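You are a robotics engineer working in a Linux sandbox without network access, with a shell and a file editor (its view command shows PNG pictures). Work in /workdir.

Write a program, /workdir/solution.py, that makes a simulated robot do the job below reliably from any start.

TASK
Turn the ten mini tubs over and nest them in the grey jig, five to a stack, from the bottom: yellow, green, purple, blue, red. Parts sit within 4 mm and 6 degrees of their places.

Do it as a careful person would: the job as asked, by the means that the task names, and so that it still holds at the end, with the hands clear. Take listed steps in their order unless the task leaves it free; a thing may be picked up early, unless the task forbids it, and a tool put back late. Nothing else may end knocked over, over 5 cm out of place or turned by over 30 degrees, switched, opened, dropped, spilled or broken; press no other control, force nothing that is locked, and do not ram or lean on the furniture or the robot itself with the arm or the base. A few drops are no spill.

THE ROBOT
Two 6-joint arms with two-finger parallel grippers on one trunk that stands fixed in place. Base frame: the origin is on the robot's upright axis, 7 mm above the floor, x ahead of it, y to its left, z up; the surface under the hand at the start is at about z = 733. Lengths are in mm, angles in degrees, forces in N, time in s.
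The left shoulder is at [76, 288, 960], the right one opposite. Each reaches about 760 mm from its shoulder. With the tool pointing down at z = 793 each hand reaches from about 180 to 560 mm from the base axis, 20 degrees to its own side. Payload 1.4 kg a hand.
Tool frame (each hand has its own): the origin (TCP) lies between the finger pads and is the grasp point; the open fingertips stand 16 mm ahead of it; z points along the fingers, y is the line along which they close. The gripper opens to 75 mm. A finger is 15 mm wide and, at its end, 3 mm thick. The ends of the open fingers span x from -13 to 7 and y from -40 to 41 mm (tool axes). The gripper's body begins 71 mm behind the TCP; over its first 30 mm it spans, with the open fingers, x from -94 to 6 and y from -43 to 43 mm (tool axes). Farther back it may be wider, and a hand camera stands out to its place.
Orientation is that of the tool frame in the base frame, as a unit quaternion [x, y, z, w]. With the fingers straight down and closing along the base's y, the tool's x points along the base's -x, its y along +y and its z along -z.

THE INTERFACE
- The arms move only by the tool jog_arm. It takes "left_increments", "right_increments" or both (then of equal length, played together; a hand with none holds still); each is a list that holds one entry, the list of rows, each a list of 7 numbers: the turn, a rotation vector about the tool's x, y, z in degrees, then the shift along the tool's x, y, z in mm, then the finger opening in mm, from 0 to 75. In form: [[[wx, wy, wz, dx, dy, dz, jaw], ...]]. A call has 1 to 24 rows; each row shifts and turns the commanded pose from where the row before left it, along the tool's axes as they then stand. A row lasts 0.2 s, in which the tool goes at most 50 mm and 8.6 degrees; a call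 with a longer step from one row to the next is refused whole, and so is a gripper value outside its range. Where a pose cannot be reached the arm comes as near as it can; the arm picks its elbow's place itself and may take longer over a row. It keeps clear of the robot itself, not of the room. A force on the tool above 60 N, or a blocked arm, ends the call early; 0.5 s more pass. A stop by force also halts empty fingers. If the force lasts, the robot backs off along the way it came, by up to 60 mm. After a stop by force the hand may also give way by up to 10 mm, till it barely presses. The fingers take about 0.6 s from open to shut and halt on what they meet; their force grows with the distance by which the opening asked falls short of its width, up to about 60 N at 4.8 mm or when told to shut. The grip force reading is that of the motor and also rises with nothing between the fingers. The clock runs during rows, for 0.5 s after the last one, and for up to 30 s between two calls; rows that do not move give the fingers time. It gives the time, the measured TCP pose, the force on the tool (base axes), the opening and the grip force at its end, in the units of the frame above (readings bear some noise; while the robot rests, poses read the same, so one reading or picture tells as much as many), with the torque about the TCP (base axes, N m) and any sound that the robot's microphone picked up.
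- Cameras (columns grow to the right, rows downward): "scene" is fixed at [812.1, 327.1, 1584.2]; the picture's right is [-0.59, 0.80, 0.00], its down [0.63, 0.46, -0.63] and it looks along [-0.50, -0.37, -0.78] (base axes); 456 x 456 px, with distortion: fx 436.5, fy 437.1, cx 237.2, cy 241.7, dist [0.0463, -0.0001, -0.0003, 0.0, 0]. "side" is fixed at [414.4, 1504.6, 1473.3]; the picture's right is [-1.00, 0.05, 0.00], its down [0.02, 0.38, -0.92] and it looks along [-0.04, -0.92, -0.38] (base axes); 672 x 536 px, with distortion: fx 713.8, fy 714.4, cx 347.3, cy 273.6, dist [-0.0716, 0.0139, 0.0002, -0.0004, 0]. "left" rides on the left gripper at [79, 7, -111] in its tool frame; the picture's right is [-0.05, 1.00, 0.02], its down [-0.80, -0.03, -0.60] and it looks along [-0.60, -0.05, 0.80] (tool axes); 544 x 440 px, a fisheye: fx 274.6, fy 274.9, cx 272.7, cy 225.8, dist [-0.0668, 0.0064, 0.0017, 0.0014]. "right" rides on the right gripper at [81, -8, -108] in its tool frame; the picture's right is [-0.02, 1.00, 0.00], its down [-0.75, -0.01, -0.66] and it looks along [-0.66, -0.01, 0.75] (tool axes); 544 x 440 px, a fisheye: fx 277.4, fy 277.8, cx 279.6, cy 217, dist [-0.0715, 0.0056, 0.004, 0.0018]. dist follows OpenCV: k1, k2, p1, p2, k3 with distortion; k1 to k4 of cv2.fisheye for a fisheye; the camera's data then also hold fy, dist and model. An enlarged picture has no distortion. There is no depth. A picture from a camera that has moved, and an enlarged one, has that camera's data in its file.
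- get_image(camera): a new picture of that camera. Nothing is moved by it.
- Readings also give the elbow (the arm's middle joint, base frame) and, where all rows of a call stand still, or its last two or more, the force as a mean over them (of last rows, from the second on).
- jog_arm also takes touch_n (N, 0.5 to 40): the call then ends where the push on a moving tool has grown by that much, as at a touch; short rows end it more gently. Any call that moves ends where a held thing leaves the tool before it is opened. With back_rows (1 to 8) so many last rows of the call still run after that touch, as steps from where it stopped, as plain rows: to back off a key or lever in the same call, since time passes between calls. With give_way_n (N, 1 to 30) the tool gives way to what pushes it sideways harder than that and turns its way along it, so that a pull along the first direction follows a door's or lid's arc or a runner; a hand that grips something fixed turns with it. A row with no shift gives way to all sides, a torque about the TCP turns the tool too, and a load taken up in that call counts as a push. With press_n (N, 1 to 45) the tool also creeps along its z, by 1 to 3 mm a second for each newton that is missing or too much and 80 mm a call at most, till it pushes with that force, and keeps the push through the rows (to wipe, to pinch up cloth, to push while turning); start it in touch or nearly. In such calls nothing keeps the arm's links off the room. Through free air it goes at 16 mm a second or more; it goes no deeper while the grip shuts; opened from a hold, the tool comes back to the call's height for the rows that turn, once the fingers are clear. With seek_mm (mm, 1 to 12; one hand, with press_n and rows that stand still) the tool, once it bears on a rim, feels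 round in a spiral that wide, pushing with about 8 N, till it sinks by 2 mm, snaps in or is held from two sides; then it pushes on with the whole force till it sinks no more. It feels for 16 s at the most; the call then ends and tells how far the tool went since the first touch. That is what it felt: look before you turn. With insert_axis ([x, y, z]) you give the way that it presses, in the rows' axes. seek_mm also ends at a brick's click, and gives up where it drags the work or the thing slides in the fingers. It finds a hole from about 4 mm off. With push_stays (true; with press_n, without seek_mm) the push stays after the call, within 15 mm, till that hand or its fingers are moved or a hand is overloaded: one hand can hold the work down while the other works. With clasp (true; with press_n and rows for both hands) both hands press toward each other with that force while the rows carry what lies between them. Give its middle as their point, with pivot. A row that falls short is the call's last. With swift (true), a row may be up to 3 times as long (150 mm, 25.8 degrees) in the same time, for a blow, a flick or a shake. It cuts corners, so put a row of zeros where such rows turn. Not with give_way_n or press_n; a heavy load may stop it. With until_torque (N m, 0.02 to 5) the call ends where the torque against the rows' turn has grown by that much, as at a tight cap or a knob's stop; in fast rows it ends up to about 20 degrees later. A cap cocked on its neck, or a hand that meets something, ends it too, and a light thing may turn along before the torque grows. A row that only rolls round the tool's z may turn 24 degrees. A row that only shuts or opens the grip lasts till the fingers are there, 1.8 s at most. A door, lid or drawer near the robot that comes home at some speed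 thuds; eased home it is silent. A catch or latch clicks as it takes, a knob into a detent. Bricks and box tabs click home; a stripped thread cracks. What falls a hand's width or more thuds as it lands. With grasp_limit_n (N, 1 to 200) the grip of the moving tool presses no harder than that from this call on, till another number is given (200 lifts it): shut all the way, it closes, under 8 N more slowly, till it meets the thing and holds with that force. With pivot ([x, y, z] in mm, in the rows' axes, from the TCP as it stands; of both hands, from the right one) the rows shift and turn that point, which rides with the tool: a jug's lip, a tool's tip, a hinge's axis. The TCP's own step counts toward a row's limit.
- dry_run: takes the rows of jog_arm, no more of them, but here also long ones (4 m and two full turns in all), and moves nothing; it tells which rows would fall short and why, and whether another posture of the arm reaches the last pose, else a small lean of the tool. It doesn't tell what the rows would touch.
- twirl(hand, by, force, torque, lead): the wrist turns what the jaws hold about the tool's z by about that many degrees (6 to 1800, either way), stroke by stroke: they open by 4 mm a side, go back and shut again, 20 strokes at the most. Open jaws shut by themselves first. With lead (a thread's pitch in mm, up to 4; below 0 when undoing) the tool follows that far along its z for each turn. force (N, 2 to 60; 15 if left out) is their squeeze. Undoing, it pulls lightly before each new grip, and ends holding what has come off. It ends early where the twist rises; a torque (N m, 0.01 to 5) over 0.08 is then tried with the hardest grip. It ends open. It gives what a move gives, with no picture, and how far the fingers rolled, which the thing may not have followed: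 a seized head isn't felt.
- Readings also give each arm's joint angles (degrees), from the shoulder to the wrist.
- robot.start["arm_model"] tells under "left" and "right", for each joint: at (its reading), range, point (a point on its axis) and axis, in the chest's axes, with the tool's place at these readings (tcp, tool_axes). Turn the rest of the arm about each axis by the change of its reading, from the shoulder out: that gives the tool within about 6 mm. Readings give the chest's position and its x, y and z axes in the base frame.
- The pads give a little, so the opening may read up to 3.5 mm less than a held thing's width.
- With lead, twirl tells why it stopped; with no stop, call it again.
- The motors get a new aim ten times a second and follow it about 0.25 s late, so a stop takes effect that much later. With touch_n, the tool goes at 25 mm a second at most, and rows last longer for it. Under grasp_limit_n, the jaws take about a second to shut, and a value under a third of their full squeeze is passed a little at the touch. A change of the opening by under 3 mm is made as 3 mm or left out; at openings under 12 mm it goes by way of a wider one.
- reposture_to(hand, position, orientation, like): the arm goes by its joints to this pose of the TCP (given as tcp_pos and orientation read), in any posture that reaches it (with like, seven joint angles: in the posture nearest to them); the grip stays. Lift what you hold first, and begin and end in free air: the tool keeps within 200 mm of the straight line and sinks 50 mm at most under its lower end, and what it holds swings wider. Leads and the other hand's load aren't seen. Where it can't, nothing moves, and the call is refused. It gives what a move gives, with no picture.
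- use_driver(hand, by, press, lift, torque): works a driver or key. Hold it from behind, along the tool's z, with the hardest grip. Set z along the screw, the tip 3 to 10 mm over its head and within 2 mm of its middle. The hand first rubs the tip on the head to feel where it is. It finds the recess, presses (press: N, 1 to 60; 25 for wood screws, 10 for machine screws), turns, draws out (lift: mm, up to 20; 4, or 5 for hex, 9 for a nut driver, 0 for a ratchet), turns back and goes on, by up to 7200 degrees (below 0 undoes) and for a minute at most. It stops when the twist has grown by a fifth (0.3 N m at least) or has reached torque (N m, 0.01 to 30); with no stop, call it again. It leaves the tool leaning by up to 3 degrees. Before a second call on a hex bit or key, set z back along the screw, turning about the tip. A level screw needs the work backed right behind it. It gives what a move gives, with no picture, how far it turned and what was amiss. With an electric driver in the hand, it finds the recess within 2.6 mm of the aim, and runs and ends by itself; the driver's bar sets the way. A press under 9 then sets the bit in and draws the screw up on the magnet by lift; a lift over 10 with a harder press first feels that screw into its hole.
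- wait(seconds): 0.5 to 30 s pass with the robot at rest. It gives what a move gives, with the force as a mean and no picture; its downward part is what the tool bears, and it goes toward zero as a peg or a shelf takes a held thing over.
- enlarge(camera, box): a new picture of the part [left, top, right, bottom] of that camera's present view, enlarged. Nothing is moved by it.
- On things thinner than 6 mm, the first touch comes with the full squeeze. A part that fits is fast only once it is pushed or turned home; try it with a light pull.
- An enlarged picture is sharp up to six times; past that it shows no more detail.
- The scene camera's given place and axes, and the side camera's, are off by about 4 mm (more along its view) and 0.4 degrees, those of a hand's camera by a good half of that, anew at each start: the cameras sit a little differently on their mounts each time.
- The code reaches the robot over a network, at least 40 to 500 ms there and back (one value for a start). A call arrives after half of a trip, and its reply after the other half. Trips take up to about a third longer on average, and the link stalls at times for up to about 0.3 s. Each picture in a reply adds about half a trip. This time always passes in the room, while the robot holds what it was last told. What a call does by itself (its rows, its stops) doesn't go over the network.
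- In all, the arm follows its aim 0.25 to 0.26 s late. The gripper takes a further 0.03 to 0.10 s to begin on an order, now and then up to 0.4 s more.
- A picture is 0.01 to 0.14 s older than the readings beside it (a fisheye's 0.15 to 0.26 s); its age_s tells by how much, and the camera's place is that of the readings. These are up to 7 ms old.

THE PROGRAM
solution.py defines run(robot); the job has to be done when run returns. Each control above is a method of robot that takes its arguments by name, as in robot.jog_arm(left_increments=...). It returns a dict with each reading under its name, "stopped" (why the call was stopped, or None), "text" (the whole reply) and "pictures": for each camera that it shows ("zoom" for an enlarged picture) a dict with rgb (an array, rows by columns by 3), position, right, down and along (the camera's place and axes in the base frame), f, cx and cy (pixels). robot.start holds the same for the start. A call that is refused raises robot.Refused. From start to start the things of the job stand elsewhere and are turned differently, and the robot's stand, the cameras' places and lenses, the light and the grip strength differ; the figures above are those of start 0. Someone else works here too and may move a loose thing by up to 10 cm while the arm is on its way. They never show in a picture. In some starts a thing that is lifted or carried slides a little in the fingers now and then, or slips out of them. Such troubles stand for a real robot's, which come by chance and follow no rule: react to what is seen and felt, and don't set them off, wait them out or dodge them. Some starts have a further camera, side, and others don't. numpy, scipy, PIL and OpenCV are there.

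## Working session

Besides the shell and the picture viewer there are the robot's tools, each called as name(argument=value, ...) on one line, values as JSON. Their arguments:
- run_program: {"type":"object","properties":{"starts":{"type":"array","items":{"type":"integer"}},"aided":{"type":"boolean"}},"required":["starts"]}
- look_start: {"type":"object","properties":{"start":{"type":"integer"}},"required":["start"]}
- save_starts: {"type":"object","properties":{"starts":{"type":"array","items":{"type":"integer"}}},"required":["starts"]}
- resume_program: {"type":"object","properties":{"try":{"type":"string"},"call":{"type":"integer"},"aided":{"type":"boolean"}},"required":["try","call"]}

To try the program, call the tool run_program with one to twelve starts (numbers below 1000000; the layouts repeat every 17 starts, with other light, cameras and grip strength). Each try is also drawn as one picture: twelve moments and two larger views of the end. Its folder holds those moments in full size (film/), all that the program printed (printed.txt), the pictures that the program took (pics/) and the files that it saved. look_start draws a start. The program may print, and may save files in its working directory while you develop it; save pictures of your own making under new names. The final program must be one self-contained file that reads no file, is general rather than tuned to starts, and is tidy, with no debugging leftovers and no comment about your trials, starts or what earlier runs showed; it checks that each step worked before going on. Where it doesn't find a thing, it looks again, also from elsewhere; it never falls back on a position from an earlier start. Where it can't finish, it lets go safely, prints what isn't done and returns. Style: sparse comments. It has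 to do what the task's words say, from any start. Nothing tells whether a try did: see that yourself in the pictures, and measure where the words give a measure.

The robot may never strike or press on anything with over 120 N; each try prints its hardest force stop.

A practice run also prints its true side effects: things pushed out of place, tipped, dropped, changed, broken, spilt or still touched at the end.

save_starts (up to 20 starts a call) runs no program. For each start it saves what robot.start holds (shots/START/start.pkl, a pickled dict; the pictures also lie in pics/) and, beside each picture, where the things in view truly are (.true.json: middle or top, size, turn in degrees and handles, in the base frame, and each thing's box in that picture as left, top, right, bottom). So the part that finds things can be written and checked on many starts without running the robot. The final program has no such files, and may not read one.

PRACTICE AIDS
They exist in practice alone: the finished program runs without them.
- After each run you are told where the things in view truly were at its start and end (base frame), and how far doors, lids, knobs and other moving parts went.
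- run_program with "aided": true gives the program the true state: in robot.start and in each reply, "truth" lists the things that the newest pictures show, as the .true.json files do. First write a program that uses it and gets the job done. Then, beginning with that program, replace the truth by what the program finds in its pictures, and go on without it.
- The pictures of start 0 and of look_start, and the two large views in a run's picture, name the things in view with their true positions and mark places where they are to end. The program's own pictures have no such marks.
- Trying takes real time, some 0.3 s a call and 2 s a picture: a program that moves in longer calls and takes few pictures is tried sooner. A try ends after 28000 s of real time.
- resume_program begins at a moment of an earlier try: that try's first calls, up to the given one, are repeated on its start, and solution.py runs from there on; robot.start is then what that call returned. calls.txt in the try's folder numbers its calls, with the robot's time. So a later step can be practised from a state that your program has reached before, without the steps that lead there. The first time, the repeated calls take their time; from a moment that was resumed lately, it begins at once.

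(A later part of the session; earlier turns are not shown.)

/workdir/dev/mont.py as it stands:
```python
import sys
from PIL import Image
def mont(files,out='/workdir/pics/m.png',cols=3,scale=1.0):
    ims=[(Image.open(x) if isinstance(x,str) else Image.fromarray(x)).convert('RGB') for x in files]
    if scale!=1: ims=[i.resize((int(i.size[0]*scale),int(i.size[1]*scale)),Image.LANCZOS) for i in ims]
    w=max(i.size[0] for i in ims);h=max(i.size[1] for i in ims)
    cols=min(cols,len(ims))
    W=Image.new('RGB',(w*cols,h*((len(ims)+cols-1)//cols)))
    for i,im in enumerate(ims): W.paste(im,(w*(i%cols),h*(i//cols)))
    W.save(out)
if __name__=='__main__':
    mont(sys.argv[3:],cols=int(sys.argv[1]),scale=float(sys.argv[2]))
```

View /workdir/pics/m.png

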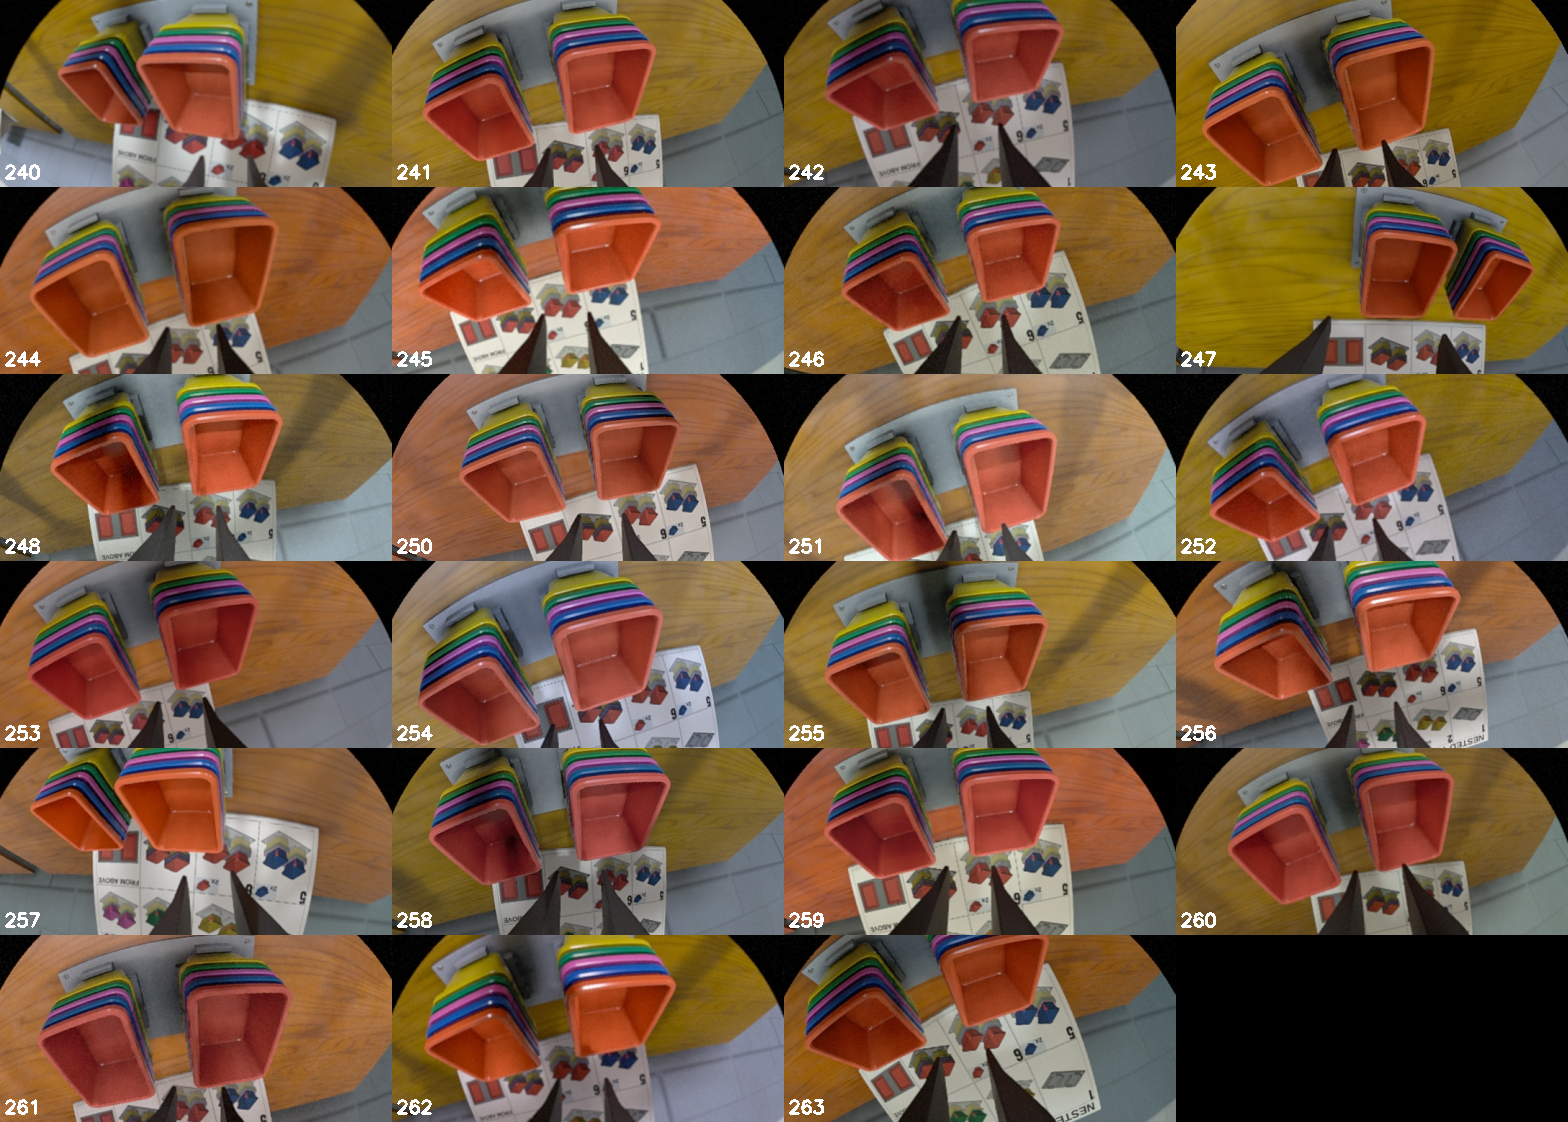

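```bash
cd /workdir/dev; rm -f ../pics/m.png; python3 - <<'E'
import glob,numpy as np,cv2
from PIL import Image
from mont import mont
ims=[]
for d,c in (('032_start245',165),('035_start255',102),('035_start255',356),('035_start257',209)):
    d='../runs/'+d;L=[l.split() for l in open(d+'/calls.txt') if l.strip()]
    print(d[-3:],[(l[0],l[1],l[3][:4]) for l in L[c-5:c+3]])
    calls=[int(l[0]) for l in L if l[3]=='get_image'];fs=[f for f in sorted(glob.glob(d+'/pics/*.png')) if '/000_' not in f]
    k=max(i for i,x in enumerate(calls) if x<c)
    for f in fs[k:k+4]:
        im=cv2.resize((255*(np.array(Image.open(f).convert('RGB'))/255)**0.75).astype(np.uint8),None,fx=.7,fy=.7,interpolation=cv2.INTER_AREA)
        cv2.putText(im,d[-3:]+':'+f.split('/')[-1][:-4],(4,18),0,0.55,(255,255,0),2);ims.append(im)
mont(ims,cols=4)
E
cmp /workdir/solution.py /workdir/runs/035_start263/solution.py && echo same
```

```text
245 [('161', '385.9', 'jog_'), ('162', '387.6', 'jog_'), ('163', '387.9', 'get_'), ('164', '390.9', 'jog_'), ('165', '391.9', 'repo'), ('166', '392.8', 'repo'), ('167', '394.2', 'jog_'), ('168', '395.6', 'jog_')]
255 [('98', '238.2', 'jog_'), ('99', '240.3', 'jog_'), ('100', '240.4', 'get_'), ('101', '243.4', 'jog_'), ('102', '244.2', 'repo'), ('103', '244.9', 'repo'), ('104', '246.1', 'jog_'), ('105', '247.2', 'jog_')]
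255 [('352', '869.8', 'jog_'), ('353', '871.7', 'jog_'), ('354', '871.8', 'get_'), ('355', '875.4', 'jog_'), ('356', '876.1', 'repo'), ('357', '876.9', 'repo'), ('358', '878.1', 'jog_'), ('359', '879.2', 'jog_')]
257 [('205', '493.8', 'jog_'), ('206', '494.1', 'get_'), ('207', '497.9', 'jog_'), ('208', '499.6', 'jog_'), ('209', '500.6', 'repo'), ('210', '501.6', 'repo'), ('211', '504.4', 'jog_'), ('212', '504.7', 'get_')]
same
```

View /workdir/pics/m.png

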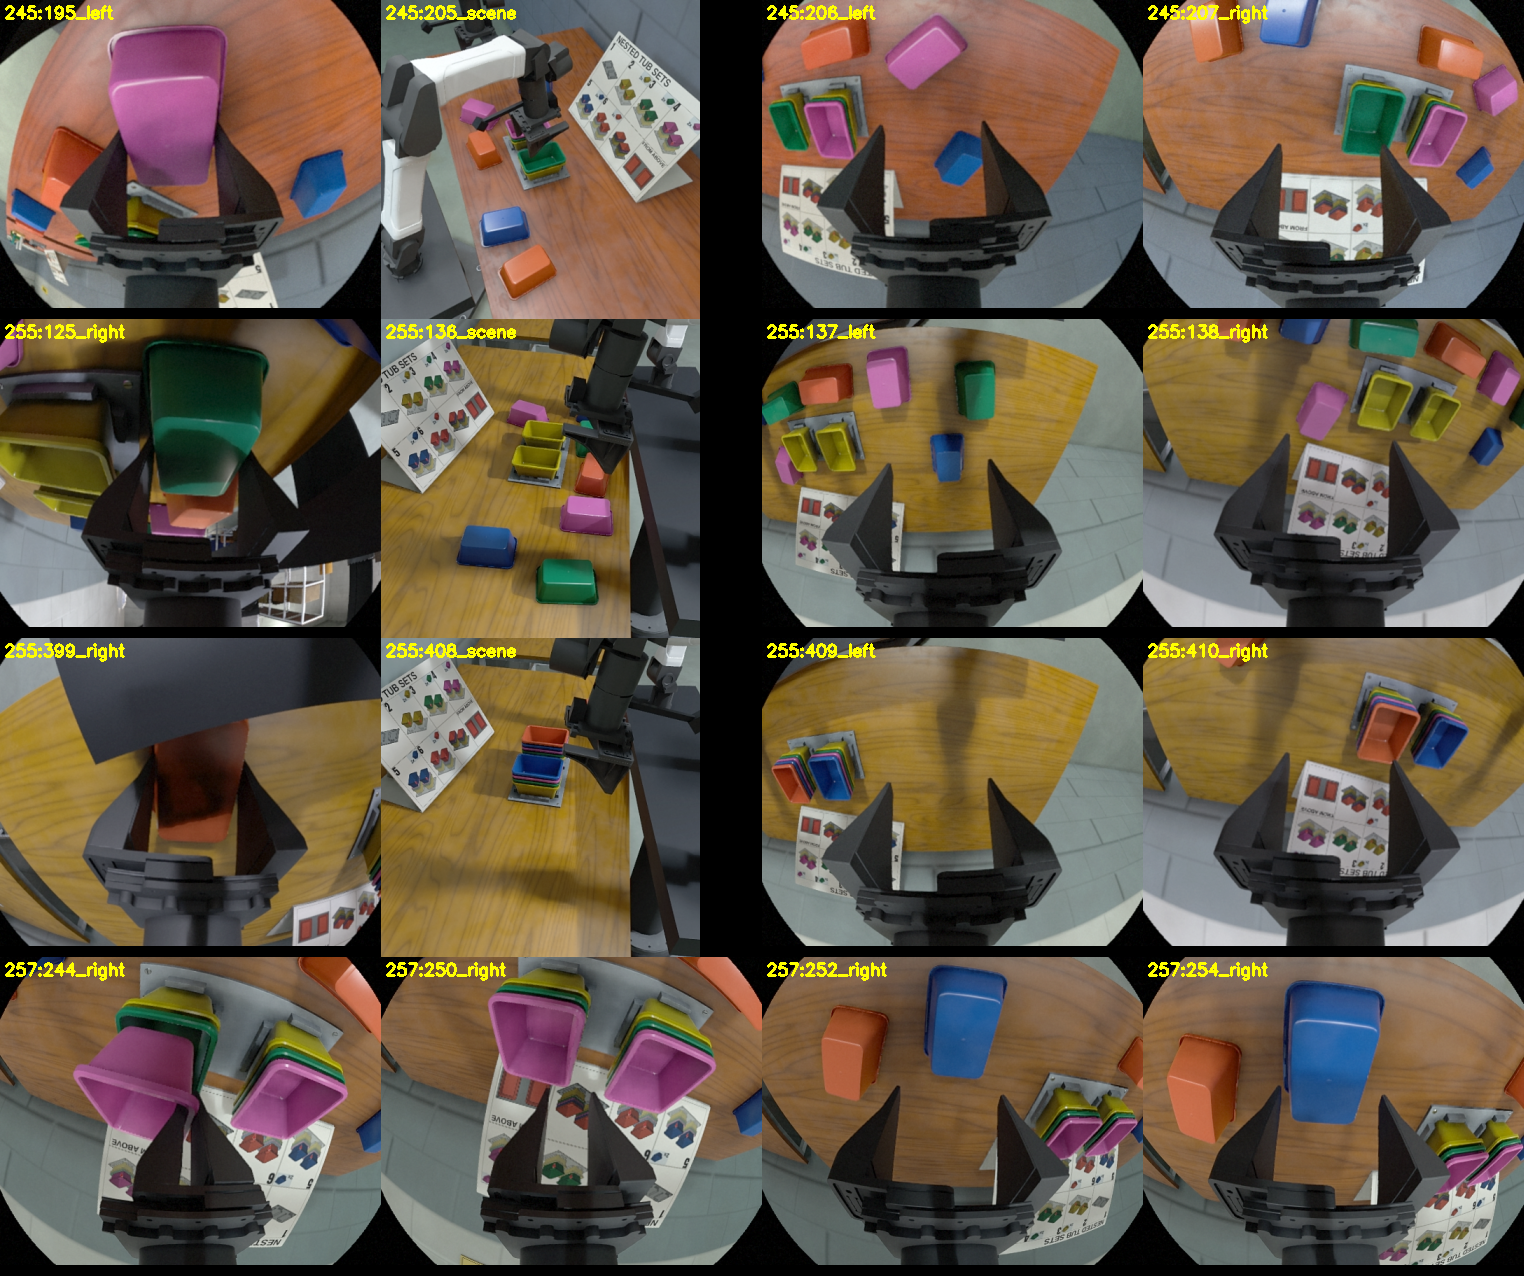

